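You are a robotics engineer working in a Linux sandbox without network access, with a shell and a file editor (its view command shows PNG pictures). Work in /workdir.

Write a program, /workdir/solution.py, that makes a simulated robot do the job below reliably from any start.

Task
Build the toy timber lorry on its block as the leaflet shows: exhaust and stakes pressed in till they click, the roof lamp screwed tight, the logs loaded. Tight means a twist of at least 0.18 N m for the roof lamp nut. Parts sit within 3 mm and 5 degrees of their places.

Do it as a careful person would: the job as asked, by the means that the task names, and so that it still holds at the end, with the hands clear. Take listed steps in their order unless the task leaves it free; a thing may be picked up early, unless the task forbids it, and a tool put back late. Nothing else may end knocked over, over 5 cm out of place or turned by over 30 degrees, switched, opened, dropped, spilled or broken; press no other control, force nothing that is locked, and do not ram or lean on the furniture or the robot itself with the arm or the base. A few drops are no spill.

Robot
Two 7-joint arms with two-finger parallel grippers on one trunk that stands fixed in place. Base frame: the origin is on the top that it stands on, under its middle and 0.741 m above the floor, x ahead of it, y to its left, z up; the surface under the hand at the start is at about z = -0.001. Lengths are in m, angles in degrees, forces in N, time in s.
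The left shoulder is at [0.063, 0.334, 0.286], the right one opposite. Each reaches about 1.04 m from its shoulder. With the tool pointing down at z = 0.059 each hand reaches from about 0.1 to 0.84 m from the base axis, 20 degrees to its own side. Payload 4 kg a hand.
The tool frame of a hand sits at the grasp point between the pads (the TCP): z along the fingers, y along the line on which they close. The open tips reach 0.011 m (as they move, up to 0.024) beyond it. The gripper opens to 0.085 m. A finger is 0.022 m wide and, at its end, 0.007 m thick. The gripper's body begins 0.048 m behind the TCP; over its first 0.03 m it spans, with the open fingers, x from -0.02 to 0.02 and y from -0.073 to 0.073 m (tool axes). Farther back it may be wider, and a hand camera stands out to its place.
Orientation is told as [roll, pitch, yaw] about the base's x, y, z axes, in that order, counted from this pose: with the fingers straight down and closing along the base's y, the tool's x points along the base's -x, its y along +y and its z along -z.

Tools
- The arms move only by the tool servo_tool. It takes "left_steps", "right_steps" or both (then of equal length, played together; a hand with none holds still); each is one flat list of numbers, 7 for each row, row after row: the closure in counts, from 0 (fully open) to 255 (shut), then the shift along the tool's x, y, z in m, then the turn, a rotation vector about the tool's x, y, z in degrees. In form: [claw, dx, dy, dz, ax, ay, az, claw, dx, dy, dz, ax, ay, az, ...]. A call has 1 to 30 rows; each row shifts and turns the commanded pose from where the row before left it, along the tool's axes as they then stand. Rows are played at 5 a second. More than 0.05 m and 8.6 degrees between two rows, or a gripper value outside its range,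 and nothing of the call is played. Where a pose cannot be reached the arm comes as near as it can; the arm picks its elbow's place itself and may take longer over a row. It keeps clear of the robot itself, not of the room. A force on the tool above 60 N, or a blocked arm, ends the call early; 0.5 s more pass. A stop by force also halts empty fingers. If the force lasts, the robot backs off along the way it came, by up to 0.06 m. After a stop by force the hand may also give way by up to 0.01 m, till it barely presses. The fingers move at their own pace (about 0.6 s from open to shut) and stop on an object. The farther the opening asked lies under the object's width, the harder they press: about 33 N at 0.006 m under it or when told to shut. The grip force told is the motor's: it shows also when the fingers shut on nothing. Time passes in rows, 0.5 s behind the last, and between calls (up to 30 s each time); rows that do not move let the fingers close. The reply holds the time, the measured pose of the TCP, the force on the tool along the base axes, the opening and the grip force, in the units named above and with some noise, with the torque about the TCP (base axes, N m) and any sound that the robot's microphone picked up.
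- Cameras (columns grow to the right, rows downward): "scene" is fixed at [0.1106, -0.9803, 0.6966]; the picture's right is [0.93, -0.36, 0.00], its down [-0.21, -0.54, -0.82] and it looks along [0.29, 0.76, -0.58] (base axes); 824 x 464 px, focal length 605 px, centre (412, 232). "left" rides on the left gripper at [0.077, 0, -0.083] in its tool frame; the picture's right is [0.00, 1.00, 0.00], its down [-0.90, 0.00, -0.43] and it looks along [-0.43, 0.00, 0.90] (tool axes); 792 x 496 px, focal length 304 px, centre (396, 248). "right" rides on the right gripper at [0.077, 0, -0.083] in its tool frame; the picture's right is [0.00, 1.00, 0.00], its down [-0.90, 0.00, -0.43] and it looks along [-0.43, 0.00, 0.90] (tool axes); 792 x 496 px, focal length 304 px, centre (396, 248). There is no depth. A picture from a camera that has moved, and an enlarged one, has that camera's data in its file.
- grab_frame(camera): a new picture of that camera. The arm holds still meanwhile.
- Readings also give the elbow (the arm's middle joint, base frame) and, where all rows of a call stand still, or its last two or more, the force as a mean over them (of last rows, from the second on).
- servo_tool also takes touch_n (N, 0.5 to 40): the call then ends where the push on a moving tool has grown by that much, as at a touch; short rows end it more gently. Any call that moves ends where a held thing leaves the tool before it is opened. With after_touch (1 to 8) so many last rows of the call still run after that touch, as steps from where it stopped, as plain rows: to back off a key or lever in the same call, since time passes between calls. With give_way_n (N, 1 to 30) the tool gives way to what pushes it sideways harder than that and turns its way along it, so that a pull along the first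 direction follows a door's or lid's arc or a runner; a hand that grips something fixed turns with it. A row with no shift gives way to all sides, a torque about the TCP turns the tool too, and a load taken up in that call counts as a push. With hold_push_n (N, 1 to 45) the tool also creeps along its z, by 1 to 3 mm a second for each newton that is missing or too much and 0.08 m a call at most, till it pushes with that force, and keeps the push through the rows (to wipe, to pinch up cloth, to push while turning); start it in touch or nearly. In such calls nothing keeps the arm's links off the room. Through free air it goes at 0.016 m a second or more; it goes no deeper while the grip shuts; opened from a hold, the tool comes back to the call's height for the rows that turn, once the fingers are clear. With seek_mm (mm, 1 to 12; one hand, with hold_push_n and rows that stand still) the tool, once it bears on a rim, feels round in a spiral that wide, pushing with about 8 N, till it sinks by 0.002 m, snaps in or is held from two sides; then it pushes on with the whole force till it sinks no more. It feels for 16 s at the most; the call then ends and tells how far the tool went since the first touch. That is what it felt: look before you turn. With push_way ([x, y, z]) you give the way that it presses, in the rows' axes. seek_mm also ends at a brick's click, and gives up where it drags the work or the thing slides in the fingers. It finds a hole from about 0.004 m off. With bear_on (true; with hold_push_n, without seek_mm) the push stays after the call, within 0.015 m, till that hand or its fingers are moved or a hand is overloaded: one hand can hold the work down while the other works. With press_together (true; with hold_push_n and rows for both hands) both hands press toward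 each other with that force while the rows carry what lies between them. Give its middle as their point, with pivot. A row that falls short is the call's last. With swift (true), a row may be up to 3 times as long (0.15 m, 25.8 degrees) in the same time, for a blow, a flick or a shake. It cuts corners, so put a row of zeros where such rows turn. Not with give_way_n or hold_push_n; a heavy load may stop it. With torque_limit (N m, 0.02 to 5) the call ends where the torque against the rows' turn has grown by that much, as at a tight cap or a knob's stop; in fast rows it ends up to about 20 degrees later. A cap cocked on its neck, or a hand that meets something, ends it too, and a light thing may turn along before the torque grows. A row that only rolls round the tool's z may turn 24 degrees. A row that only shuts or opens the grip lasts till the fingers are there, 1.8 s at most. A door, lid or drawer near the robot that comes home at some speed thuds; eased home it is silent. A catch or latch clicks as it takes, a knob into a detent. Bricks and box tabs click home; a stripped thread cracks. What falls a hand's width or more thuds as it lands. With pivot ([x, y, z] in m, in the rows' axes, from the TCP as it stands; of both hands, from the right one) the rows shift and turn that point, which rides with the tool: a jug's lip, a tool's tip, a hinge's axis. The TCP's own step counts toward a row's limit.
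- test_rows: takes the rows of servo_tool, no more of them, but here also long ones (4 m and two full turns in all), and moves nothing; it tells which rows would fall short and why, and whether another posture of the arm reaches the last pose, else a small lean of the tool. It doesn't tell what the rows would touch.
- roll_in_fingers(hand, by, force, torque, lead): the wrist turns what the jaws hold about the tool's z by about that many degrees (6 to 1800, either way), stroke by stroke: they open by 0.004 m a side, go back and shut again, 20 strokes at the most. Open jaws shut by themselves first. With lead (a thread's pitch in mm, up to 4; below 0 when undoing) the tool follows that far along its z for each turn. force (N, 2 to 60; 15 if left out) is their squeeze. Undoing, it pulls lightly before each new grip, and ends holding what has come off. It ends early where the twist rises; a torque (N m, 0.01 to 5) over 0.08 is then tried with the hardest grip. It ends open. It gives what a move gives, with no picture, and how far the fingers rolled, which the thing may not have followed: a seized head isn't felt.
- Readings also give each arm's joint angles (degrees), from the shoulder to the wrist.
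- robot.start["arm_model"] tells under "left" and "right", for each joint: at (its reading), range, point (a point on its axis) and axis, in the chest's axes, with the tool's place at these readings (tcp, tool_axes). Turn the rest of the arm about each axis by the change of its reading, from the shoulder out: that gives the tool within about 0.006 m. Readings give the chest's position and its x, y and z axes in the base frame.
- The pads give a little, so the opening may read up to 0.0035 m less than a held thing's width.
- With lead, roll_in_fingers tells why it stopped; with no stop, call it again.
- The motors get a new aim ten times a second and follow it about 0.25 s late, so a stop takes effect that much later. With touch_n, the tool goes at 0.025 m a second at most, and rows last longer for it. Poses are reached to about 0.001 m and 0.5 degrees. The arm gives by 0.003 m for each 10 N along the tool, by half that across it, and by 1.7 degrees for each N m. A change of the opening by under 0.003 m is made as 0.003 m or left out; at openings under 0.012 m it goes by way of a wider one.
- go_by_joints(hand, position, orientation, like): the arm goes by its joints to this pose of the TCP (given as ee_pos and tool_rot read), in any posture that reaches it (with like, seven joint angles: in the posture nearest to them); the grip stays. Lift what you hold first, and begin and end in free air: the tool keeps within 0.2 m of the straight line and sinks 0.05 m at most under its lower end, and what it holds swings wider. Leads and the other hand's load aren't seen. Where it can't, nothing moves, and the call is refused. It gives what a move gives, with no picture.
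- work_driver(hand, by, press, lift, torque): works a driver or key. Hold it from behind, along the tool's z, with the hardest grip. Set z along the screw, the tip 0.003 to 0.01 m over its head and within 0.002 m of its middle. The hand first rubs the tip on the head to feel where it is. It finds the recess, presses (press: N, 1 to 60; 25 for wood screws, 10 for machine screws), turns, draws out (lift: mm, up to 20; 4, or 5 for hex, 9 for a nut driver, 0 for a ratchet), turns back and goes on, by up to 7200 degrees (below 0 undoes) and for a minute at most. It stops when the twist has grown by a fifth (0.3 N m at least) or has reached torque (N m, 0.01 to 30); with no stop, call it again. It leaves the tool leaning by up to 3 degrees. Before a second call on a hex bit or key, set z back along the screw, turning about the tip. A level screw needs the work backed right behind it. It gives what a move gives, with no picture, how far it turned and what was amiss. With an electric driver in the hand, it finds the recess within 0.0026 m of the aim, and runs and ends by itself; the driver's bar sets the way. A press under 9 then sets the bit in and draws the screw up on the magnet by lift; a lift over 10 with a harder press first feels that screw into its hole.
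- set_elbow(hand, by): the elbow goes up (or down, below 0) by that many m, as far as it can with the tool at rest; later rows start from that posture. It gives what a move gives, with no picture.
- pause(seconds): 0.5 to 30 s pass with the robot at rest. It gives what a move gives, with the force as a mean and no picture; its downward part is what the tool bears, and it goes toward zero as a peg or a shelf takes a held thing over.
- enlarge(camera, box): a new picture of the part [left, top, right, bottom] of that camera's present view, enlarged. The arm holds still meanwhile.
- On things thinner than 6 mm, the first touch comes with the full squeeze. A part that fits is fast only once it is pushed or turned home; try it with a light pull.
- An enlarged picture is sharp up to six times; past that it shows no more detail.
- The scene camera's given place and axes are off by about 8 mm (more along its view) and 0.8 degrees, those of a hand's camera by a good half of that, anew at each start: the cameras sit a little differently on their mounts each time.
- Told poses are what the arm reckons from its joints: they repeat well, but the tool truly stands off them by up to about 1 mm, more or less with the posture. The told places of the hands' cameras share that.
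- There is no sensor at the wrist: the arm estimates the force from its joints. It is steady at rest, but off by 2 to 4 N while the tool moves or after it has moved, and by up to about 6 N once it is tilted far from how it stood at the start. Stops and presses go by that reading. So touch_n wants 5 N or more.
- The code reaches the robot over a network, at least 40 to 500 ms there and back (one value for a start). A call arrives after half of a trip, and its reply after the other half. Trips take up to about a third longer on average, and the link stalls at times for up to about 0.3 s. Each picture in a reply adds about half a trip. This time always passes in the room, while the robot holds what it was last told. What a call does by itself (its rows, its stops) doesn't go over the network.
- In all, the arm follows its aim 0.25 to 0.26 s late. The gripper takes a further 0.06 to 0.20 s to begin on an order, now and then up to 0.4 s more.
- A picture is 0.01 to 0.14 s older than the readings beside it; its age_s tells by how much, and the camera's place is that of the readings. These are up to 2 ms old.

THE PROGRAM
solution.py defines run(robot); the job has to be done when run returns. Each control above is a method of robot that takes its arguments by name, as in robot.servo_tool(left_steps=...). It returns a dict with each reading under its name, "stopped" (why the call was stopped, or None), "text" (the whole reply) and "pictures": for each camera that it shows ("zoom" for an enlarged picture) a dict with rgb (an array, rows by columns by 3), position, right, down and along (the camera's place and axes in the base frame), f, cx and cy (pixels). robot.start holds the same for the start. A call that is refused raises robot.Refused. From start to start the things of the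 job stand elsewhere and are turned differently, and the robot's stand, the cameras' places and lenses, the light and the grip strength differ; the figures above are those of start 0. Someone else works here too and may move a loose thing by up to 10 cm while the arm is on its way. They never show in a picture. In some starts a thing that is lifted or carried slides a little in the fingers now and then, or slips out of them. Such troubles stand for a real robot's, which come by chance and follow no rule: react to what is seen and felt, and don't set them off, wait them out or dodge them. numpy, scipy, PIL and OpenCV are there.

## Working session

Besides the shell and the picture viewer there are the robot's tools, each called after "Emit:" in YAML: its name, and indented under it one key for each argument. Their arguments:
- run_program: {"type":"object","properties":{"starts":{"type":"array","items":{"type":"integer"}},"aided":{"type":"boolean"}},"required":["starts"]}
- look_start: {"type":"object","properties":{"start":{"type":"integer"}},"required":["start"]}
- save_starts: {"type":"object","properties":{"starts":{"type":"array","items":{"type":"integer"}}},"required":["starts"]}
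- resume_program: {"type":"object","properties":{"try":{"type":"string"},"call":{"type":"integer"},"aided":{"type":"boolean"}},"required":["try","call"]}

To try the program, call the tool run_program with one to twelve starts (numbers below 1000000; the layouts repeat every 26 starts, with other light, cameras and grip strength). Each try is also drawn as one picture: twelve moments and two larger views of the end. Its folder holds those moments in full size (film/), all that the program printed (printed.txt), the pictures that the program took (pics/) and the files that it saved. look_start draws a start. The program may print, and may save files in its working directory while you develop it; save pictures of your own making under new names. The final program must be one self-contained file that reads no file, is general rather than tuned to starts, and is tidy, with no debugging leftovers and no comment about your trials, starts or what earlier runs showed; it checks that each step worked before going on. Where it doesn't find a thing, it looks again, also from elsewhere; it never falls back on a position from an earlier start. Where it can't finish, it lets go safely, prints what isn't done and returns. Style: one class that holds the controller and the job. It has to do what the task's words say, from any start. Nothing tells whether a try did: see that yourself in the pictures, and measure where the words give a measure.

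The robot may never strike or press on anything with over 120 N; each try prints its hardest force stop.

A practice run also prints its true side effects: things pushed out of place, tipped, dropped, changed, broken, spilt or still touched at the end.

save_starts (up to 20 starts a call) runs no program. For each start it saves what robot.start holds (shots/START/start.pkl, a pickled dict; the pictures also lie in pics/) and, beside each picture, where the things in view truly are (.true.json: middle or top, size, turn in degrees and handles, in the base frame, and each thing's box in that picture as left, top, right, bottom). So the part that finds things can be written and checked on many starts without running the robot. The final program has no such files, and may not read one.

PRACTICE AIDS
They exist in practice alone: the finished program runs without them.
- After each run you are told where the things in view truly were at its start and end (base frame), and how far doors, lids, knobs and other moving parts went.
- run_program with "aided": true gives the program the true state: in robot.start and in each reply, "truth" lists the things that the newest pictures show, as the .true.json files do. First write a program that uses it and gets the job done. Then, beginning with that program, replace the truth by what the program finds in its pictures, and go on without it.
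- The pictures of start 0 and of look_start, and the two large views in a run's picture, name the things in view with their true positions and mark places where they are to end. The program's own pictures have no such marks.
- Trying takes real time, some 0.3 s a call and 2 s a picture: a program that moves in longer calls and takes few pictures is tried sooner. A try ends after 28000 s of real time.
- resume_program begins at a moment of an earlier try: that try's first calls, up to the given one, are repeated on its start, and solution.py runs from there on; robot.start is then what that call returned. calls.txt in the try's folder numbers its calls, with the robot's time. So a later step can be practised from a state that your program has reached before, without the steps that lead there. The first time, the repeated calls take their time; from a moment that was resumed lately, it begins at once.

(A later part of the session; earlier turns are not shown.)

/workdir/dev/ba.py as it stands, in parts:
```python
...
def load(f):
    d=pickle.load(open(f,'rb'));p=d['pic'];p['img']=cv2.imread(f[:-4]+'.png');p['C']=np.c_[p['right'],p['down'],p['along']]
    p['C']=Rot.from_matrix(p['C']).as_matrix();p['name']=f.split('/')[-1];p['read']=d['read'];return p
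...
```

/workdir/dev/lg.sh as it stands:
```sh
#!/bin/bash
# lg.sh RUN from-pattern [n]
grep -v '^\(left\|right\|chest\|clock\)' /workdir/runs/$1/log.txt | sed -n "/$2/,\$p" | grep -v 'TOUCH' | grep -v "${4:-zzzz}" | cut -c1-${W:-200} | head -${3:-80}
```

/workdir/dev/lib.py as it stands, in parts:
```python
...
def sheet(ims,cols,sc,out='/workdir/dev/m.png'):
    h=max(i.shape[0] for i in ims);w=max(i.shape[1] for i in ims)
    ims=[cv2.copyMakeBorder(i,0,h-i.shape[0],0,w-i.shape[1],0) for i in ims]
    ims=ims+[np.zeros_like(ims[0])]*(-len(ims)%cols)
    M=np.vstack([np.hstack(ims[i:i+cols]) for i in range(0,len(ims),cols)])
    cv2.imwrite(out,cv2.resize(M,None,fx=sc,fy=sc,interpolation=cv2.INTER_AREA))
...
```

Emit:
run_program:
  starts: [1,3,4,7,8,9]
  aided: true

```text
start 1: the program ran to its end; ended at 1346 s after 637 calls; force stops 0; side effects: none; picture: runs/020_start1/film.png
truly, at the start (base frame, m): building block middle [0.375, -0.015, 0.022], turned 92.0 degrees; lorry underframe middle [0.507, 0.066, 0.052], turned -101.0 degrees; lorry wheel set middle [0.167, 0.107, 0.016], turned 38.0 degrees; lorry wheel set middle [0.185, 0.208, 0.016], turned -96.0 degrees; lorry wheel set middle [0.386, 0.308, 0.026], turned -6.0 degrees; lorry deck middle [0.256, 0.028, 0.013], turned -97.0 degrees; lorry bonnet middle [0.616, 0.347, 0.007], turned -111.0 degrees; lorry cab middle [0.358, 0.448, 0.028], turned 76.0 degrees; toy log middle [0.361, -0.369, 0.011], turned 33.0 degrees; toy log middle [0.157, -0.138, 0.001], turned 70.0 degrees; toy log middle [0.48, -0.309, 0.011], turned 113.0 degrees; roof lamp nut middle [0.478, 0.268, 0.015], turned -139.0 degrees; yellow log stake middle [0.262, -0.159, 0.03], turned -97.0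 degrees; yellow log stake middle [0.257, -0.203, 0.03], turned -97.0 degrees; yellow log stake middle [0.252, -0.247, 0.03], turned -97.0 degrees; yellow log stake middle [0.247, -0.29, 0.03], turned -97.0 degrees
truly, at the end (base frame, m): building block middle [0.376, -0.015, 0.022], turned 92.0 degrees; lorry underframe middle [0.375, -0.015, 0.082], turned 92.0 degrees; lorry wheel set middle [0.378, -0.087, 0.048], turned -88.0 degrees; lorry wheel set middle [0.374, 0.014, 0.048], turned -88.0 degrees; lorry wheel set middle [0.372, 0.067, 0.048], turned 92.0 degrees; lorry deck middle [0.376, -0.015, 0.065], turned 92.0 degrees; lorry bonnet middle [0.38, -0.111, 0.081], turned 92.0 degrees; lorry cab middle [0.377, -0.06, 0.094], turned 92.0 degrees; toy log middle [0.382, 0.044, 0.075], turned 93.0 degrees; toy log middle [0.374, 0.043, 0.089], turned -88.0 degrees; toy log middle [0.366, 0.042, 0.075], turned -88.0 degrees; roof lamp nut middle [0.377, -0.065, 0.133], turned -57.0 degrees; yellow log stake middle [0.352, 0.004, 0.082], turned -142.0 degrees; yellow log stake middle [0.398, 0.006, 0.082], turned -158.0 degrees; yellow log stake middle [0.349, 0.078, 0.082], turned 79.0 degrees; yellow log stake middle [0.395, 0.08, 0.082], turned 29.0 degrees

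start 3: the program ran to its end; ended at 1479 s after 750 calls; force stops 0; side effects: none; picture: runs/020_start3/film.png
truly, at the start (base frame, m): building block middle [0.355, 0.157, 0.024], turned -101.0 degrees; lorry underframe middle [0.473, 0.135, 0.054], turned -101.0 degrees; lorry wheel set middle [0.402, 0.336, 0.027], turned 97.0 degrees; lorry wheel set middle [0.443, 0.447, 0.027], turned 178.0 degrees; lorry wheel set middle [0.624, 0.415, 0.017], turned -37.0 degrees; lorry deck middle [0.25, 0.178, 0.015], turned -101.0 degrees; lorry bonnet middle [0.23, 0.413, 0.014], turned -2.0 degrees; lorry cab middle [0.537, 0.507, 0.031], turned -28.0 degrees; toy log middle [0.466, -0.105, 0.012], turned 78.0 degrees; toy log middle [0.348, -0.036, 0.012], turned -119.0 degrees; toy log middle [0.159, -0.16, 0.012], turned -72.0 degrees; roof lamp nut middle [0.321, 0.478, 0.016], turned -135.0 degrees; yellow log stake middle [0.241, -0.009, 0.031], turned -101.0 degrees; yellow log stake middle [0.233, -0.052, 0.031], turned -101.0 degrees; yellow log stake middle [0.225, -0.096, 0.031], turned -101.0 degrees; yellow log stake middle [0.217, -0.139, 0.031], turned -101.0 degrees
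truly, at the end (base frame, m): building block middle [0.355, 0.157, 0.024], turned -101.0 degrees; lorry underframe middle [0.355, 0.157, 0.084], turned -101.0 degrees; lorry wheel set middle [0.369, 0.228, 0.049], turned 80.0 degrees; lorry wheel set middle [0.349, 0.128, 0.049], turned 80.0 degrees; lorry wheel set middle [0.34, 0.076, 0.049], turned -100.0 degrees; lorry deck middle [0.355, 0.157, 0.067], turned -100.0 degrees; lorry bonnet middle [0.373, 0.251, 0.082], turned -101.0 degrees; lorry cab middle [0.364, 0.201, 0.095], turned -101.0 degrees; toy log middle [0.336, 0.098, 0.076], turned -100.0 degrees; toy log middle [0.353, 0.097, 0.076], turned 80.0 degrees; toy log middle [0.345, 0.102, 0.09], turned -100.0 degrees; roof lamp nut middle [0.364, 0.206, 0.134], turned 154.0 degrees; yellow log stake middle [0.374, 0.133, 0.083], turned -110.0 degrees; yellow log stake middle [0.329, 0.141, 0.083], turned 179.0 degrees; yellow log stake middle [0.361, 0.06, 0.083], turned -71.0 degrees; yellow log stake middle [0.316, 0.068, 0.083], turned 80.0 degrees

start 4: the program ran to its end; ended at 713 s after 341 calls; force stops 0; side effects: none; picture: runs/020_start4/film.png
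truly, at the start (base frame, m): building block middle [0.351, -0.181, 0.024], turned -75.0 degrees; lorry underframe middle [0.467, -0.151, 0.054], turned -75.0 degrees; lorry wheel set middle [0.15, -0.094, 0.023], turned -80.0 degrees; lorry wheel set middle [0.164, 0.043, 0.023], turned -73.0 degrees; lorry wheel set middle [0.261, 0.233, 0.023], turned 81.0 degrees; lorry deck middle [0.193, -0.281, 0.013], turned -100.0 degrees; lorry bonnet middle [0.38, 0.196, 0.019], turned -139.0 degrees; lorry cab middle [0.125, 0.212, 0.028], turned -79.0 degrees; toy log middle [0.368, -0.588, 0.013], turned -111.0 degrees; toy log middle [0.242, -0.481, 0.003], turned 90.0 degrees; toy log middle [0.475, -0.51, 0.013], turned -13.0 degrees; roof lamp nut middle [0.424, 0.031, 0.017], turned -162.0 degrees; yellow log stake middle [0.321, -0.381, 0.032], turned -75.0 degrees; yellow log stake middle [0.332, -0.423, 0.032], turned -75.0 degrees; yellow log stake middle [0.343, -0.466, 0.032], turned -75.0 degrees; yellow log stake middle [0.355, -0.508, 0.032], turned -75.0 degrees
truly, at the end (base frame, m): building block middle [0.351, -0.181, 0.024], turned -75.0 degrees; lorry underframe middle [0.351, -0.181, 0.084], turned -75.0 degrees; lorry wheel set middle [0.332, -0.111, 0.05], turned -75.0 degrees; lorry wheel set middle [0.359, -0.21, 0.05], turned -75.0 degrees; lorry wheel set middle [0.371, -0.261, 0.05], turned 105.0 degrees; lorry deck middle [0.193, -0.281, 0.013], turned -100.0 degrees; lorry bonnet middle [0.38, 0.196, 0.019], turned -139.0 degrees; lorry cab middle [0.125, 0.212, 0.028], turned -79.0 degrees; toy log middle [0.368, -0.588, 0.013], turned -111.0 degrees; toy log middle [0.242, -0.481, 0.003], turned 90.0 degrees; toy log middle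 [0.475, -0.51, 0.013], turned -13.0 degrees; roof lamp nut middle [0.424, 0.031, 0.017], turned -162.0 degrees; yellow log stake middle [0.321, -0.381, 0.032], turned -75.0 degrees; yellow log stake middle [0.332, -0.423, 0.032], turned -75.0 degrees; yellow log stake middle [0.343, -0.466, 0.032], turned -75.0 degrees; yellow log stake middle [0.355, -0.508, 0.032], turned -75.0 degrees

start 7: the program ran to its end; ended at 1373 s after 668 calls; force stops 0; side effects: none; picture: runs/020_start7/film.png
truly, at the start (base frame, m): building block middle [0.539, -0.094, 0.023], turned 166.0 degrees; lorry underframe middle [0.517, 0.011, 0.053], turned -10.0 degrees; lorry wheel set middle [0.163, -0.23, 0.022], turned -32.0 degrees; lorry wheel set middle [0.139, 0.061, 0.027], turned 10.0 degrees; lorry wheel set middle [0.072, -0.173, 0.022], turned -37.0 degrees; lorry deck middle [0.461, -0.295, 0.01], turned 3.0 degrees; lorry bonnet middle [0.253, -0.004, 0.018], turned -112.0 degrees; lorry cab middle [0.168, -0.047, 0.031], turned 99.0 degrees; toy log middle [0.731, -0.386, 0.002], turned -144.0 degrees; toy log middle [0.865, -0.129, 0.012], turned -51.0 degrees; toy log middle [0.753, -0.12, 0.012], turned 78.0 degrees; yellow log stake middle [0.663, -0.219, 0.031], turned -10.0 degrees; yellow log stake middle [0.707, -0.227, 0.031], turned -10.0 degrees; yellow log stake middle [0.75, -0.235, 0.031], turned -10.0 degrees; yellow log stake middle [0.793, -0.243, 0.031], turned -10.0 degrees; exhaust stack middle [0.225, 0.082, 0.044], turned -10.0 degrees
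truly, at the end (base frame, m): building block middle [0.539, -0.093, 0.023], turned 166.0 degrees; lorry underframe middle [0.54, -0.093, 0.083], turned 166.0 degrees; lorry wheel set middle [0.609, -0.112, 0.049], turned -14.0 degrees; lorry wheel set middle [0.511, -0.086, 0.049], turned -14.0 degrees; lorry wheel set middle [0.46, -0.073, 0.049], turned 166.0 degrees; lorry deck middle [0.539, -0.093, 0.066], turned 166.0 degrees; lorry bonnet middle [0.633, -0.117, 0.082], turned 166.0 degrees; lorry cab middle [0.584, -0.104, 0.095], turned 166.0 degrees; toy log middle [0.486, -0.07, 0.076], turned 166.0 degrees; toy log middle [0.482, -0.078, 0.09], turned -14.0 degrees; toy log middle [0.482, -0.087, 0.076], turned -14.0 degrees; roof lamp nut middle [0.588, -0.106, 0.134], turned 65.0 degrees; yellow log stake middle [0.514, -0.11, 0.083], turned 76.0 degrees; yellow log stake middle [0.526, -0.066, 0.083], turned 25.0 degrees; yellow log stake middle [0.443, -0.092, 0.083], turned 126.0 degrees; yellow log stake middle [0.454, -0.047, 0.083], turned 166.0 degrees

start 8: the program ran to its end; ended at 1180 s after 620 calls; force stops 0; side effects: none; picture: runs/020_start8/film.png
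truly, at the start (base frame, m): building block middle [0.358, 0.108, 0.026], turned -100.0 degrees; lorry underframe middle [0.477, 0.12, 0.056], turned -98.0 degrees; lorry wheel set middle [0.298, 0.586, 0.024], turned 14.0 degrees; lorry wheel set middle [0.313, 0.374, 0.029], turned -23.0 degrees; lorry wheel set middle [0.442, 0.345, 0.029], turned 175.0 degrees; lorry deck middle [0.199, 0.124, 0.016], turned -67.0 degrees; lorry bonnet middle [0.613, 0.462, 0.015], turned 25.0 degrees; lorry cab middle [0.505, 0.488, 0.033], turned 126.0 degrees; toy log middle [0.258, -0.226, 0.014], turned -8.0 degrees; toy log middle [0.372, -0.117, 0.014], turned -98.0 degrees; toy log middle [0.47, -0.204, 0.014], turned 56.0 degrees; roof lamp nut middle [0.389, 0.397, 0.018], turned 106.0 degrees; yellow log stake middle [0.253, -0.035, 0.033], turned -98.0 degrees; yellow log stake middle [0.247, -0.078, 0.033], turned -98.0 degrees; yellow log stake middle [0.241, -0.122, 0.033], turned -98.0 degrees; yellow log stake middle [0.235, -0.166, 0.033], turned -98.0 degrees
truly, at the end (base frame, m): building block middle [0.359, 0.108, 0.026], turned -100.0 degrees; lorry underframe middle [0.359, 0.107, 0.086], turned -100.0 degrees; lorry wheel set middle [0.346, 0.027, 0.051], turned -99.0 degrees; lorry wheel set middle [0.354, 0.078, 0.051], turned -99.0 degrees; lorry wheel set middle [0.37, 0.179, 0.051], turned 81.0 degrees; lorry deck middle [0.359, 0.107, 0.068], turned -99.0 degrees; lorry bonnet middle [0.374, 0.203, 0.084], turned -99.0 degrees; lorry cab middle [0.366, 0.153, 0.097], turned -99.0 degrees; toy log middle [0.349, 0.05, 0.092], turned -99.0 degrees; toy log middle [0.358, 0.05, 0.078], turned 81.0 degrees; toy log middle [0.341, 0.052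, 0.078], turned 81.0 degrees; roof lamp nut middle [0.367, 0.157, 0.136], turned -27.0 degrees; yellow log stake middle [0.378, 0.084, 0.085], turned -50.0 degrees; yellow log stake middle [0.333, 0.091, 0.085], turned 52.0 degrees; yellow log stake middle [0.366, 0.011, 0.085], turned -109.0 degrees; yellow log stake middle [0.321, 0.018, 0.085], turned -139.0 degrees

start 9: the program ran to its end; ended at 1293 s after 685 calls; force stops 0; side effects: none; picture: runs/020_start9/film.png
truly, at the start (base frame, m): building block middle [0.349, 0.085, 0.022], turned -100.0 degrees; lorry underframe middle [0.444, 0.001, 0.052], turned -104.0 degrees; lorry wheel set middle [0.485, 0.152, 0.026], turned 84.0 degrees; lorry wheel set middle [0.662, 0.384, 0.016], turned -132.0 degrees; lorry wheel set middle [0.236, 0.451, 0.021], turned 82.0 degrees; lorry deck middle [0.171, 0.063, 0.009], turned -101.0 degrees; lorry bonnet middle [0.461, 0.444, 0.017], turned -68.0 degrees; lorry cab middle [0.44, 0.328, 0.03], turned -39.0 degrees; toy log middle [0.106, -0.129, 0.001], turned 70.0 degrees; toy log middle [0.372, -0.208, 0.011], turned -106.0 degrees; roof lamp nut middle [0.482, 0.241, 0.015], turned -7.0 degrees; yellow log stake middle [0.237, -0.082, 0.03], turned -100.0 degrees; yellow log stake middle [0.229, -0.125, 0.03], turned -100.0 degrees; yellow log stake middle [0.221, -0.169, 0.03], turned -100.0 degrees; yellow log stake middle [0.213, -0.212, 0.03], turned -100.0 degrees; exhaust stack middle [0.538, 0.356, 0.043], turned -100.0 degrees
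truly, at the end (base frame, m): building block middle [0.349, 0.085, 0.022], turned -100.0 degrees; lorry underframe middle [0.349, 0.085, 0.082], turned -100.0 degrees; lorry wheel set middle [0.361, 0.156, 0.048], turned -100.0 degrees; lorry wheel set middle [0.334, 0.005, 0.048], turned 80.0 degrees; lorry wheel set middle [0.343, 0.055, 0.048], turned 80.0 degrees; lorry deck middle [0.349, 0.085, 0.065], turned -100.0 degrees; lorry bonnet middle [0.366, 0.18, 0.081], turned -100.0 degrees; lorry cab middle [0.357, 0.13, 0.094], turned -100.0 degrees; toy log middle [0.339, 0.028, 0.089], turned 80.0 degrees; toy log middle [0.33, 0.028, 0.075], turned 80.0 degrees; toy log middle [0.347, 0.026, 0.075], turned 80.0 degrees; roof lamp nut middle [0.358, 0.134, 0.133], turned -54.0 degrees; yellow log stake middle [0.368, 0.061, 0.082], turned -82.0 degrees; yellow log stake middle [0.323, 0.069, 0.082], turned -10.0 degrees; yellow log stake middle [0.355, -0.012, 0.082], turned -62.0 degrees; yellow log stake middle [0.309, -0.003, 0.082], turned 40.0 degrees
```

```bash
cd /workdir/runs; for r in 020*; do echo == $r; grep 'TROUBLE\|DROPPED\|Error\|ROLL\|put down' $r/log.txt | cut -c1-330 | head -14; tail -1 $r/log.txt | cut -c1-150; done
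```

```text
== 020_start1
[276 507s c43] TROUBLE the cab is not where it was 
[344 684s c50] ROLL (-0.5 1.1 -4.4 | 0.2 -0.2 -178.9) ['clock: 683.5', 'fingers rolled: 900.0', 'strokes: 6']
[345 745s c50] ROLL (-1.5 2.3 -1.7 | -0.8 -0.1 -18.8) ['clock: 745.2', 'fingers rolled: 880.0', 'strokes: 6']
[346 794s c50] ROLL (0.5 1.7 -0.4 | 0.4 0.2 -165.8) ['clock: 794.3', 'fingers rolled: 373.0', 'strokes: 5', 'stopped: the twist at the wrist rose to the torque asked for']
[636 1340s c99] SITS log (-0.3 0.1 -0.4 | 0.0 0.1 0.3) 0.64
== 020_start3
[391 698s c46] put down at (443.9 0.8 3.0 | -0.0 -0.0 139.2) tool (448.0 -2.7 34.3 | -180.0 15.0 -40.8)
[432 837s c55] ROLL (0.8 0.9 -4.1 | -0.3 0.4 -179.9) ['clock: 837.0', 'fingers rolled: 900.0', 'strokes: 6']
[433 898s c55] ROLL (0.4 0.6 -0.8 | -0.2 0.3 -79.6) ['clock: 898.0', 'fingers rolled: 820.0', 'strokes: 6']
[434 948s c55] ROLL (-0.1 1.4 1.0 | -0.1 0.2 119.9) ['clock: 948.4', 'fingers rolled: 425.0', 'strokes: 5', 'stopped: the twist at the wrist rose to the torque asked for']
[709 1395s c76] TROUBLE the log has not stayed at its place 
[748 1468s c81] SITS log (2.2 -0.1 -0.1 | 0.0 0.0 0.1) 0.55
== 020_start4
[178 310s c36] TROUBLE the deck is not where it was 
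[184 321s c39] TROUBLE the deck is not where it was 
[205 374s c61] TROUBLE the deck is not where it was 
[224 423s c75] TROUBLE the deck is not where it was 
[231 437s c77] TROUBLE the deck is not where it was 
[272 545s c120] TROUBLE the deck is not where it was 
[285 581s c126] TROUBLE the deck is not where it was 
[303 628s c149] TROUBLE the deck is not where it was 
[316 658s c160] TROUBLE the deck is not where it was 
[323 674s c163] TROUBLE the deck is not where it was 
[332 689s c169] TROUBLE the deck is not where it was 
[339 702s c172] TROUBLE the deck is not where it was 
[339 702s c172] TROUBLE the deck is not where it was 
== 020_start7
[392 798s c48] ROLL (0.3 0.3 -4.1 | 0.1 -0.1 -179.9) ['clock: 798.4', 'fingers rolled: 900.0', 'strokes: 6']
[393 870s c48] ROLL (-0.5 -0.2 -1.6 | 1.0 0.3 -179.7) ['clock: 870.2', 'fingers rolled: 900.0', 'strokes: 6']
[394 910s c48] ROLL (-0.0 -0.1 -0.6 | -0.1 1.5 136.3) ['clock: 909.9', 'fingers rolled: 351.0', 'strokes: 4', 'stopped: the twist at the wrist rose to the torque asked for']
[667 1366s c74] SITS log (-1.5 1.3 -0.5 | 0.0 0.5 0.5) 0.56
== 020_start8
[358 678s c41] ROLL (2.1 -0.8 -5.2 | -0.7 0.4 119.7) ['clock: 677.7', 'fingers rolled: 840.0', 'strokes: 6']
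[359 749s c41] ROLL (1.5 -0.8 -1.9 | -1.4 0.5 120.3) ['clock: 749.2', 'fingers rolled: 900.0', 'strokes: 6']
[360 800s c41] ROLL (2.4 -0.5 -1.2 | 1.7 -0.9 -38.6) ['clock: 799.7', 'fingers rolled: 425.0', 'strokes: 5', 'stopped: the twist at the wrist rose to the torque asked for']
[618 1171s c58] SITS log (-1.0 -1.0 -0.6 | -0.0 -0.1 0.2) 0.56
== 020_start9
[374 693s c46] ROLL (-1.4 1.1 -4.9 | 0.5 0.1 -179.7) ['clock: 692.8', 'fingers rolled: 900.0', 'strokes: 6']
[375 753s c46] ROLL (-2.9 1.5 -2.7 | 0.2 0.0 -150.0) ['clock: 752.8', 'fingers rolled: 750.0', 'strokes: 5']
[376 805s c46] ROLL (-2.3 1.6 -2.9 | 0.2 0.4 128.4) ['clock: 805.0', 'fingers rolled: 502.0', 'strokes: 5', 'stopped: the twist at the wrist rose to the torque asked for']
[585 1095s c61] TROUBLE the fingers have not got the log 
[635 1196s c69] TROUBLE the log is not where it was 
[683 1284s c74] SITS log (0.3 -0.6 -0.1 | 0.0 -0.1 -0.1) 0.52
```

```bash
cd /workdir/runs; ls 020_start3 | grep -v '^v[0-9]'; cat 020_start3/printed.txt | head -5; for r in 020_start[13789]; do echo == $r; grep 'SITS' $r/log.txt | tail -17 | awk '{$1="";$2="";$3="";$4="";print}' | tr '\n' ';' | sed 's/  */ /g'; echo; done; cd ../dev; ./lg.sh 020_start3 'STEP log' 100 'host\|lorry\|refit' | cut -c1-170
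```

```text
calls.txt
film
film.png
log.txt
pads_left6.pkl
pads_left6.png
pads_right11.pkl
pads_right11.png
pics
printed.txt
solution.py
truth.pkl
== 020_start1
 log (-0.8 0.0 -1.0 | 0.0 0.0 0.2) 0.62; underframe (0.0 0.0 0.0 | 0.0 0.0 0.0) 0.00; wheel set (1.1 0.5 -0.9 | 0.1 -0.0 0.4) 0.87; wheel set (1.1 0.4 0.3 | 0.2 -0.0 0.4) 0.84; wheel set (1.1 0.1 0.6 | 0.2 -0.0 0.2) 0.87; deck (0.0 0.2 0.1 | 0.2 0.0 0.2) 0.93; exhaust (0.3 0.1 -0.2 | 0.2 -0.2 -0.0) 0.83; bonnet (-0.6 0.5 -0.0 | 0.2 0.1 0.6) 0.96; cab (-0.0 -0.4 -0.3 | 0.1 -0.1 -0.5) 0.91; nut (0.5 -0.8 -0.0 | 0.5 0.0 0.0) 0.96; stake (0.1 0.1 0.1 | 0.1 0.1 0.0) 0.95; stake (-0.0 -0.5 0.2 | -0.3 -0.2 0.0) 0.92; stake (0.3 0.0 -0.0 | 0.4 -0.1 -0.0) 0.96; stake (-0.1 -0.4 0.0 | -0.0 0.0 -0.0) 0.95; log (-0.5 0.2 -0.5 | 0.0 0.1 0.1) 0.85; log (-1.3 0.8 -0.0 | 0.0 0.3 0.4) 0.76; log (-0.3 0.1 -0.4 | 0.0 0.1 0.3) 0.64;
== 020_start3
 log (2.0 0.2 1.1 | -0.0 -1.3 0.1) 0.76; underframe (-0.0 -0.1 0.0 | 0.0 0.0 0.1) 0.96; wheel set (0.8 0.1 -0.9 | -0.3 0.0 0.4) 0.83; wheel set (0.9 1.1 0.0 | -0.2 0.0 0.4) 0.81; wheel set (0.5 0.2 0.7 | -0.3 0.0 0.3) 0.82; deck (0.2 0.0 0.5 | -0.2 0.1 0.2) 0.92; exhaust (0.7 0.9 -0.2 | 0.7 -0.2 -0.0) 0.72; bonnet (-0.2 0.4 0.0 | -0.3 0.7 -0.1) 0.94; cab (0.2 -0.3 -0.3 | -0.3 -0.1 0.1) 0.91; nut (0.4 0.0 -0.0 | -0.0 0.2 -0.0) 0.97; stake (0.2 0.2 0.4 | 0.0 0.1 0.0) 0.93; stake (0.2 -0.7 0.2 | -0.8 -0.0 0.0) 0.94; stake (0.7 -0.2 0.4 | -0.1 -0.1 0.0) 0.92; stake (0.2 -0.8 0.3 | -0.7 0.3 -0.0) 0.91; log (-1.5 0.3 -0.1 | -0.0 0.4 -1.6) 0.62; log (-0.5 0.5 -0.1 | 0.0 0.1 0.2) 0.71; log (2.2 -0.1 -0.1 | 0.0 0.0 0.1) 0.55;
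== 020_start7
 log (-1.0 -0.2 -1.8 | -0.0 -0.3 0.1) 0.82; underframe (-0.0 0.6 0.0 | -0.1 0.1 -0.1) 0.91; wheel set (0.9 0.7 -1.5 | -0.2 0.0 0.4) 0.80; wheel set (0.6 1.1 1.2 | 0.8 -0.0 0.5) 0.77; wheel set (0.2 0.9 1.3 | 0.8 -0.0 0.4) 0.79; deck (0.3 0.2 0.6 | -0.5 0.1 -0.1) 0.82; exhaust (0.5 1.1 -0.5 | 1.1 -0.6 -0.0) 0.79; bonnet (-0.2 -0.4 -0.1 | 0.8 0.2 0.2) 0.94; cab (0.3 0.1 0.4 | 0.4 -0.2 0.2) 0.84; nut (-0.0 -0.3 0.1 | -0.1 -0.0 0.0) 0.97; stake (-0.1 0.3 0.4 | 0.5 -0.1 -0.0) 0.93; stake (-0.2 0.1 0.3 | 0.2 -0.0 -0.0) 0.90; stake (-0.1 0.5 0.1 | 0.4 -0.0 -0.0) 0.93; stake (-0.1 0.4 0.2 | 0.2 -0.1 -0.0) 0.93; log (0.2 -0.6 -0.7 | 0.0 -0.2 -0.1) 0.86; log (-0.3 1.3 -0.1 | 0.0 -0.3 -0.2) 0.88; log (-1.5 1.3 -0.5 | 0.0 0.5 0.5) 0.56;
== 020_start8
 log (-1.5 -0.0 1.4 | 0.0 2.9 0.0) 0.62; underframe (0.0 0.0 0.0 | 0.0 0.0 -0.0) 0.00; wheel set (0.3 0.6 -1.3 | -0.1 0.0 0.3) 0.87; wheel set (0.2 0.4 -0.1 | -0.0 0.0 0.3) 0.84; wheel set (0.4 -0.0 0.4 | -0.1 0.0 0.3) 0.82; deck (-0.2 -0.1 -0.1 | -0.1 0.3 0.3) 0.91; exhaust (0.3 -0.3 -0.6 | 0.1 -0.4 -0.0) 0.80; bonnet (-1.3 0.3 -0.5 | -0.1 0.6 0.4) 0.95; cab (0.0 -0.1 -0.5 | -0.0 -0.0 -0.0) 0.91; nut (-0.1 -0.8 -0.4 | 0.9 -0.5 -0.0) 0.93; stake (-0.5 -0.7 -0.3 | -0.2 0.4 -0.0) 0.93; stake (-0.3 -0.5 -0.3 | -0.1 -0.2 0.0) 0.95; stake (-0.4 -0.7 -0.2 | 0.2 0.3 0.0) 0.92; stake (-0.6 -0.9 -0.2 | -0.0 0.3 -0.0) 0.95; log (0.3 -0.5 0.8 | -0.0 -1.1 1.0) 0.68; log (-0.5 0.5 -0.0 | -0.0 2.0 -0.5) 0.63; log (-1.0 -1.0 -0.6 | -0.0 -0.1 0.2) 0.56;
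== 020_start9
 log (-0.1 -0.7 -0.6 | -0.0 0.1 -0.0) 0.62; underframe (0.0 0.0 0.0 | -0.0 0.0 0.0) 0.00; wheel set (-0.1 0.8 -1.0 | -0.0 0.0 0.6) 0.86; wheel set (-0.3 0.9 0.2 | 0.1 -0.0 0.5) 0.83; wheel set (1.1 0.5 0.7 | 0.2 -0.0 0.4) 0.82; deck (0.5 0.3 0.6 | 0.2 0.1 0.1) 0.92; exhaust (0.4 0.2 -0.3 | 0.3 -0.3 -0.0) 0.76; bonnet (0.4 -0.1 -0.2 | 0.2 0.1 0.2) 0.91; cab (0.1 -0.2 -0.4 | 0.1 -0.2 -0.0) 0.89; nut (0.1 -0.8 -0.1 | 0.2 0.1 0.0) 0.99; stake (-0.1 0.2 0.2 | 0.3 0.1 0.0) 0.90; stake (0.3 -0.1 0.3 | 0.1 -0.3 -0.0) 0.93; stake (0.4 0.5 0.2 | 0.8 0.0 0.0) 0.93; stake (0.1 0.0 0.4 | 0.3 0.3 0.0) 0.94; log (-0.5 0.2 0.3 | -0.0 2.0 -1.6) 0.59; log (0.7 0.4 -0.3 | -0.0 -0.0 0.1) 0.78; log (0.3 -0.6 -0.1 | 0.0 -0.1 -0.1) 0.52;
[595 1183s c60] === STEP log [-0.057 -0.008  0.072]
[595 1183s c61] plan log left 4.4 grip (0.0 0.0 22.0 | 180.0 0.0 0.0) pick (354.7 -23.1 30.7 | -174.8 -0.1 61.4) put (352.7 99.2 98.3 | -179.5 -0.6 79.2) 30
[599 1191s c62] plan log left 2.5 grip (12.0 0.0 22.0 | 180.0 0.0 0.0) pick (353.9 -25.5 33.0 | 180.0 0.0 61.3) put (350.5 87.4 98.2 | 179.5 0.6 -100.8) 30
[603 1196s c63] plan log left 2.4 grip (-12.0 0.0 22.0 | 180.0 0.0 180.0) pick (352.9 -26.1 32.6 | 180.0 -0.0 61.3) put (350.5 87.4 98.2 | 179.5 0.6 -100.8) 30
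[607 1203s c63] gripped log width 16.0 of 16.3 off (-0.0 -0.2 0.4 | -0.3 -0.0 -0.1) 34.3
[612 1213s c63] in hand log (-0.3 -0.2 0.4 | 0.0 -0.8 -0.0) 0.82
[616 1217s c63] in hand log (0.1 0.1 -2.0 | 0.0 1.5 0.1) 0.80
[620 1228s c63]   down (-0.5 -0.1 0.7 | -0.0 0.4 -0.0) [-3.7, 0.3, 7.8]
[625 1233s c63] SITS log (-0.2 0.6 -0.8 | 0.0 1.2 0.0) 0.80
[625 1233s c63] === STEP log [-0.057  0.008  0.072]
[625 1233s c66] plan log left 6.7 grip (0.0 0.0 22.0 | 180.0 0.0 180.0) pick (465.9 -105.4 35.7 | 178.9 1.0 -102.0) put (337.1 99.9 115.5 | 179.5 0.4 -100.4) 30
[630 1242s c69] plan log left 8.3 grip (0.0 0.0 22.0 | 180.0 0.0 180.0) pick (467.4 -106.6 30.9 | -180.0 4.7 -99.9) put (337.1 99.9 115.5 | 179.5 0.4 -100.4) 30
[634 1248s c71] plan log left 9.0 grip (-12.0 0.0 22.0 | 180.0 0.0 0.0) pick (469.5 -95.8 31.2 | 180.0 5.6 -99.6) put (334.9 88.1 115.4 | -179.5 -0.4 79.6) 30
[638 1256s c71] gripped log width 16.0 of 16.3 off (0.3 -0.1 -0.4 | -0.0 0.2 -0.0) 34.6
[643 1266s c71] in hand log (0.2 0.1 -3.9 | -0.0 4.7 -0.2) 0.73
[647 1270s c71] in hand log (0.3 -0.0 -0.2 | 0.0 -0.0 0.1) 0.70
[651 1282s c71]   down (0.5 -0.0 2.2 | -0.2 0.1 0.1) [-2.1, -1.8, 3.6]
[656 1287s c71] SITS log (-1.3 0.5 1.5 | 0.0 0.3 0.3) 0.50
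[664 1307s c72] SITS log (0.8 1.2 0.3 | -0.0 0.1 -0.0) 0.73
[664 1307s c72] === STEP log [-0.057  0.     0.086]
[664 1307s c73] plan log left 3.1 grip (0.0 0.0 22.0 | 180.0 0.0 180.0) pick (160.3 -163.2 35.7 | -179.2 7.7 -71.3) put (345.3 99.8 116.3 | 179.7 0.1 -100.4) 30
[672 1331s c74] plan log left 2.9 grip (0.0 0.0 22.0 | 180.0 0.0 180.0) pick (158.2 -159.4 31.8 | 180.0 0.9 -72.1) put (345.3 99.8 116.3 | 179.7 0.1 -100.4) 30
[676 1336s c74] plan log left 2.2 grip (0.0 0.0 22.0 | 180.0 0.0 180.0) pick (159.3 -159.4 33.2 | 180.0 0.6 -71.9) put (345.3 99.8 116.3 | 179.7 0.1 -100.4) 30
[680 1343s c74] gripped log width 16.0 of 16.3 off (-0.6 0.4 0.1 | -0.2 0.2 0.0) 35.1
[685 1350s c75] in hand log (-0.4 -0.0 0.3 | 0.0 0.0 0.1) 0.80
[688 1353s c75] in hand log (0.1 -0.1 -0.4 | -0.0 0.5 -0.1) 0.78
[692 1356s c75] in hand log (0.1 0.0 -0.1 | -0.0 0.1 -0.0) 0.78
[696 1368s c75]   down (-0.5 0.5 2.6 | 0.2 -0.1 -0.1) [-2.1, -1.5, 1.5]
[701 1373s c75] SITS log (0.5 -0.2 -0.7 | -0.0 1.3 -0.2) 0.53
[709 1395s c75] SITS log (0.1 0.0 -0.6 | 0.0 -0.1 -0.0) 0.53
[709 1395s c76] TROUBLE the log has not stayed at its place 
[709 1395s c78] plan log right 4.1 grip (0.0 0.0 22.0 | 180.0 0.0 180.0) pick (345.0 100.4 112.0 | 180.0 0.0 79.5) put (345.0 100.4 116.8 | -179.7 0.1 79.6) 30
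[714 1406s c79] plan log right 2.8 grip (0.0 0.0 22.0 | 180.0 0.0 180.0) pick (346.0 99.2 113.8 | 180.0 -0.8 80.0) put (345.0 100.4 116.8 | -179.7 0.1 79.6) 30
[718 1411s c80] plan log right 4.1 grip (0.0 0.0 22.0 | 180.0 0.0 180.0) pick (344.5 100.6 112.1 | 180.0 -0.0 79.5) put (345.0 100.4 116.8 | -179.7 0.1 79.6) 30
[722 1418s c80] gripped log width 16.3 of 16.3 off (0.2 0.1 0.3 | -0.2 -0.2 -0.1) 34.8
[727 1423s c80] in hand log (-1.1 -0.0 0.7 | -0.0 0.2 0.1) 0.87
[731 1427s c80] in hand log (-0.0 -0.0 0.3 | 0.0 -0.3 -0.1) 0.88
[735 1438s c80]   down (0.2 0.1 3.0 | -0.1 -0.0 -0.0) [-0.3, 1.0, 0.6]
[740 1444s c80] SITS log (2.0 0.2 1.1 | -0.0 -1.3 0.1) 0.76
[748 1468s c81] SITS underframe (-0.0 -0.1 0.0 | 0.0 0.0 0.1) 0.96
[748 1468s c81] SITS wheel set (0.8 0.1 -0.9 | -0.3 0.0 0.4) 0.83
[748 1468s c81] SITS wheel set (0.9 1.1 0.0 | -0.2 0.0 0.4) 0.81
[748 1468s c81] SITS wheel set (0.5 0.2 0.7 | -0.3 0.0 0.3) 0.82
[748 1468s c81] SITS deck (0.2 0.0 0.5 | -0.2 0.1 0.2) 0.92
[748 1468s c81] SITS exhaust (0.7 0.9 -0.2 | 0.7 -0.2 -0.0) 0.72
[748 1468s c81] SITS bonnet (-0.2 0.4 0.0 | -0.3 0.7 -0.1) 0.94
[748 1468s c81] SITS cab (0.2 -0.3 -0.3 | -0.3 -0.1 0.1) 0.91
[748 1468s c81] SITS nut (0.4 0.0 -0.0 | -0.0 0.2 -0.0) 0.97
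[748 1468s c81] SITS stake (0.2 0.2 0.4 | 0.0 0.1 0.0) 0.93
[748 1468s c81] SITS stake (0.2 -0.7 0.2 | -0.8 -0.0 0.0) 0.94
[748 1468s c81] SITS stake (0.7 -0.2 0.4 | -0.1 -0.1 0.0) 0.92
[748 1468s c81] SITS stake (0.2 -0.8 0.3 | -0.7 0.3 -0.0) 0.91
[748 1468s c81] SITS log (-1.5 0.3 -0.1 | -0.0 0.4 -1.6) 0.62
[748 1468s c81] SITS log (-0.5 0.5 -0.1 | 0.0 0.1 0.2) 0.71
[748 1468s c81] SITS log (2.2 -0.1 -0.1 | 0.0 0.0 0.1) 0.55
```

View /workdir/runs/020_start3/film.png

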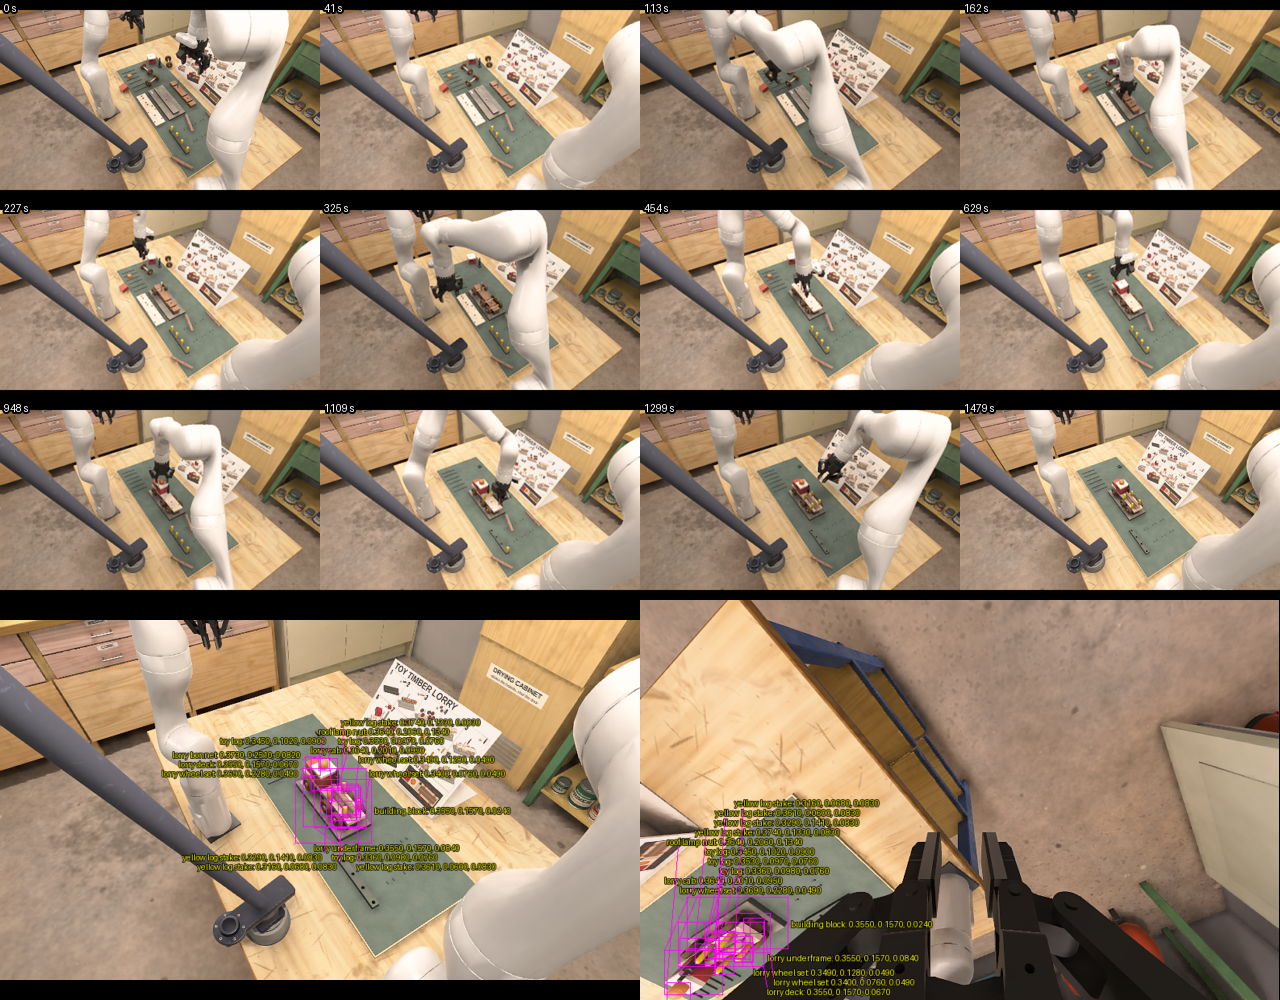

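```bash
cd /workdir/dev; cat lib.py | head -60; ls ../runs/020_start3/v*.png | tail -1; python - <<'EOF'
import pickle,glob
for f in sorted(glob.glob('/workdir/runs/020_start3/v*.pkl'))[-32:]:
    d=pickle.load(open(f,'rb'));print(f[-8:-4],round(d['read']['clock']),d['hand'],round(d['width']*1e3),end=' | ')
EOF
```

```text
import sys,pickle,glob,os,time
exec(''.join(open(f).read() for f in sorted(glob.glob('/workdir/dev/src/[0-8]*.py'))))
np.set_printoptions(precision=2,suppress=True,linewidth=190)
def loadv(f):
    f=f[:-4] if f[-4:] in('.pkl','.png') else f
    d=pickle.load(open(f+'.pkl','rb'));p=dict(d['pic']);p['rgb']=cv2.imread(f+'.png')[:,:,::-1]
    v=make_view(p,d['camera'],[(hand_model(round(d['width']/MM)),d['tool'])]);v.raw=p['rgb'];v.d=d;v.tool=d['tool'];v.name=f;return v
def overlay(v,bodies,others=(),im=None,col=(255,255,0),r=7):
    im=np.ascontiguousarray(v.raw[:,:,::-1]).copy() if im is None else im
    for sh,T in bodies:
        own,px,n,sc=edge_samples(v,sh,T,others,3000)
        for p in px: cv2.circle(im,tuple(int(round(a*8)) for a in p),r,col,-1,cv2.LINE_AA,3)
    return im
def sheet(ims,cols,sc,out='/workdir/dev/m.png'):
    h=max(i.shape[0] for i in ims);w=max(i.shape[1] for i in ims)
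    ims=[cv2.copyMakeBorder(i,0,h-i.shape[0],0,w-i.shape[1],0) for i in ims]
    ims=ims+[np.zeros_like(ims[0])]*(-len(ims)%cols)
    M=np.vstack([np.hstack(ims[i:i+cols]) for i in range(0,len(ims),cols)])
    cv2.imwrite(out,cv2.resize(M,None,fx=sc,fy=sc,interpolation=cv2.INTER_AREA))
def tri(*obs):
    A=np.zeros((3,3));b=np.zeros(3)
    for v,px in obs:
        d=unit(rays_through(v,px));P=np.eye(3)-np.outer(d,d);A+=P;b+=P@v.camera[:3,3]
    return np.linalg.solve(A,b)
def rtool(r,h):
    a=r[h+'_tool_rot'];return tool_pose(r[h+'_ee_pos'],a[2],a[1],a[0])
def pp(T): return '%s %s'%((T[:3,3]*1e3).round(1),Rotation.from_matrix(T[:3,:3]).as_euler('xyz',degrees=True).round(1))
import json
NAMES={'building block':'block','lorry underframe':'underframe','lorry wheel set':'wheel set','lorry deck':'deck','lorry bonnet':'bonnet','lorry cab':'cab','roof lamp nut':'nut','exhaust stack':'exhaust','yellow log stake':'stake','toy log':'log'}
def shot_truth(s):
    seen={}
    for f in sorted(glob.glob(f'/workdir/shots/{s}/pics/*.true.json')):
        for t in json.load(open(f))['things']: seen[(t['name'],tuple(t['centre']))]=t
    return list(seen.values())
def true_board(T):
    st=[t for t in T if 'stake' in t['name']];ex=[t for t in T if 'exhaust' in t['name']]
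    if len(st)==4: R=turn(Z,st[0]['yaw']);return shift(*np.mean([t['centre'] for t in st],0))@R@shift(-.251,.095,-.027)
    return shift(*ex[0]['centre'])@turn(Z,ex[0]['yaw'])@shift(.3,-.122,-.040)
def survey_views(run): return [loadv(f) for f in sorted(glob.glob(run+'/v00[0-5].pkl'))]
def run_truth(run,s):
    T={(t['name'],tuple(t['centre'])):t for t in shot_truth(s%26)} if not os.path.exists(run+'/truth.pkl') else {}
    if os.path.exists(run+'/truth.pkl'): T={(t['name'],tuple(t['centre'])):t for t in pickle.load(open(run+'/truth.pkl','rb'))}
    return list(T.values())
def truth_pose(t):
    k=NAMES[t['name']];sh=SHAPES[k];R=turn(Z,t['yaw']+180)
    if k=='nut' and t['tilt']>60: R=R@turn(Y,t['tilt'])
    return k,shift(*t['centre'])@R@shift(*-sh.centre)
../runs/020_start3/v115.png
v084 1139 left 26 | v085 1155 left 12 | v086 1159 left 12 | v087 1162 left 12 | v088 1183 left 18 | v089 1191 left 30 | v090 1196 left 30 | v091 1213 left 16 | v092 1217 left 16 | v093 1233 left 23 | v094 1242 left 31 | v095 1248 left 31 | v096 1266 left 16 | v097 1270 left 16 | v098 1287 left 23 | v099 1301 right 18 | v100 1307 right 18 | v101 1331 left 31 | v102 1336 left 31 | v103 1350 left 16 | v104 1353 left 16 | v105 1356 left 16 | v106 1373 left 22 | v107 1377 left 22 | v108 1395 right 18 | v109 1406 right 30 | v110 1411 right 30 | v111 1423 right 16 | v112 1427 right 16 | v113 1444 right 22 | v114 1462 right 22 | v115 1468 right 22 | 
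```

```bash
cd /workdir/dev; python - <<'EOF'
from lib import *
sheet([cv2.imread('/workdir/runs/020_start3/v%03d.png'%i) for i in (94,95,96,97,114,115)],2,.9)
EOF
```

```text
(no output)
```

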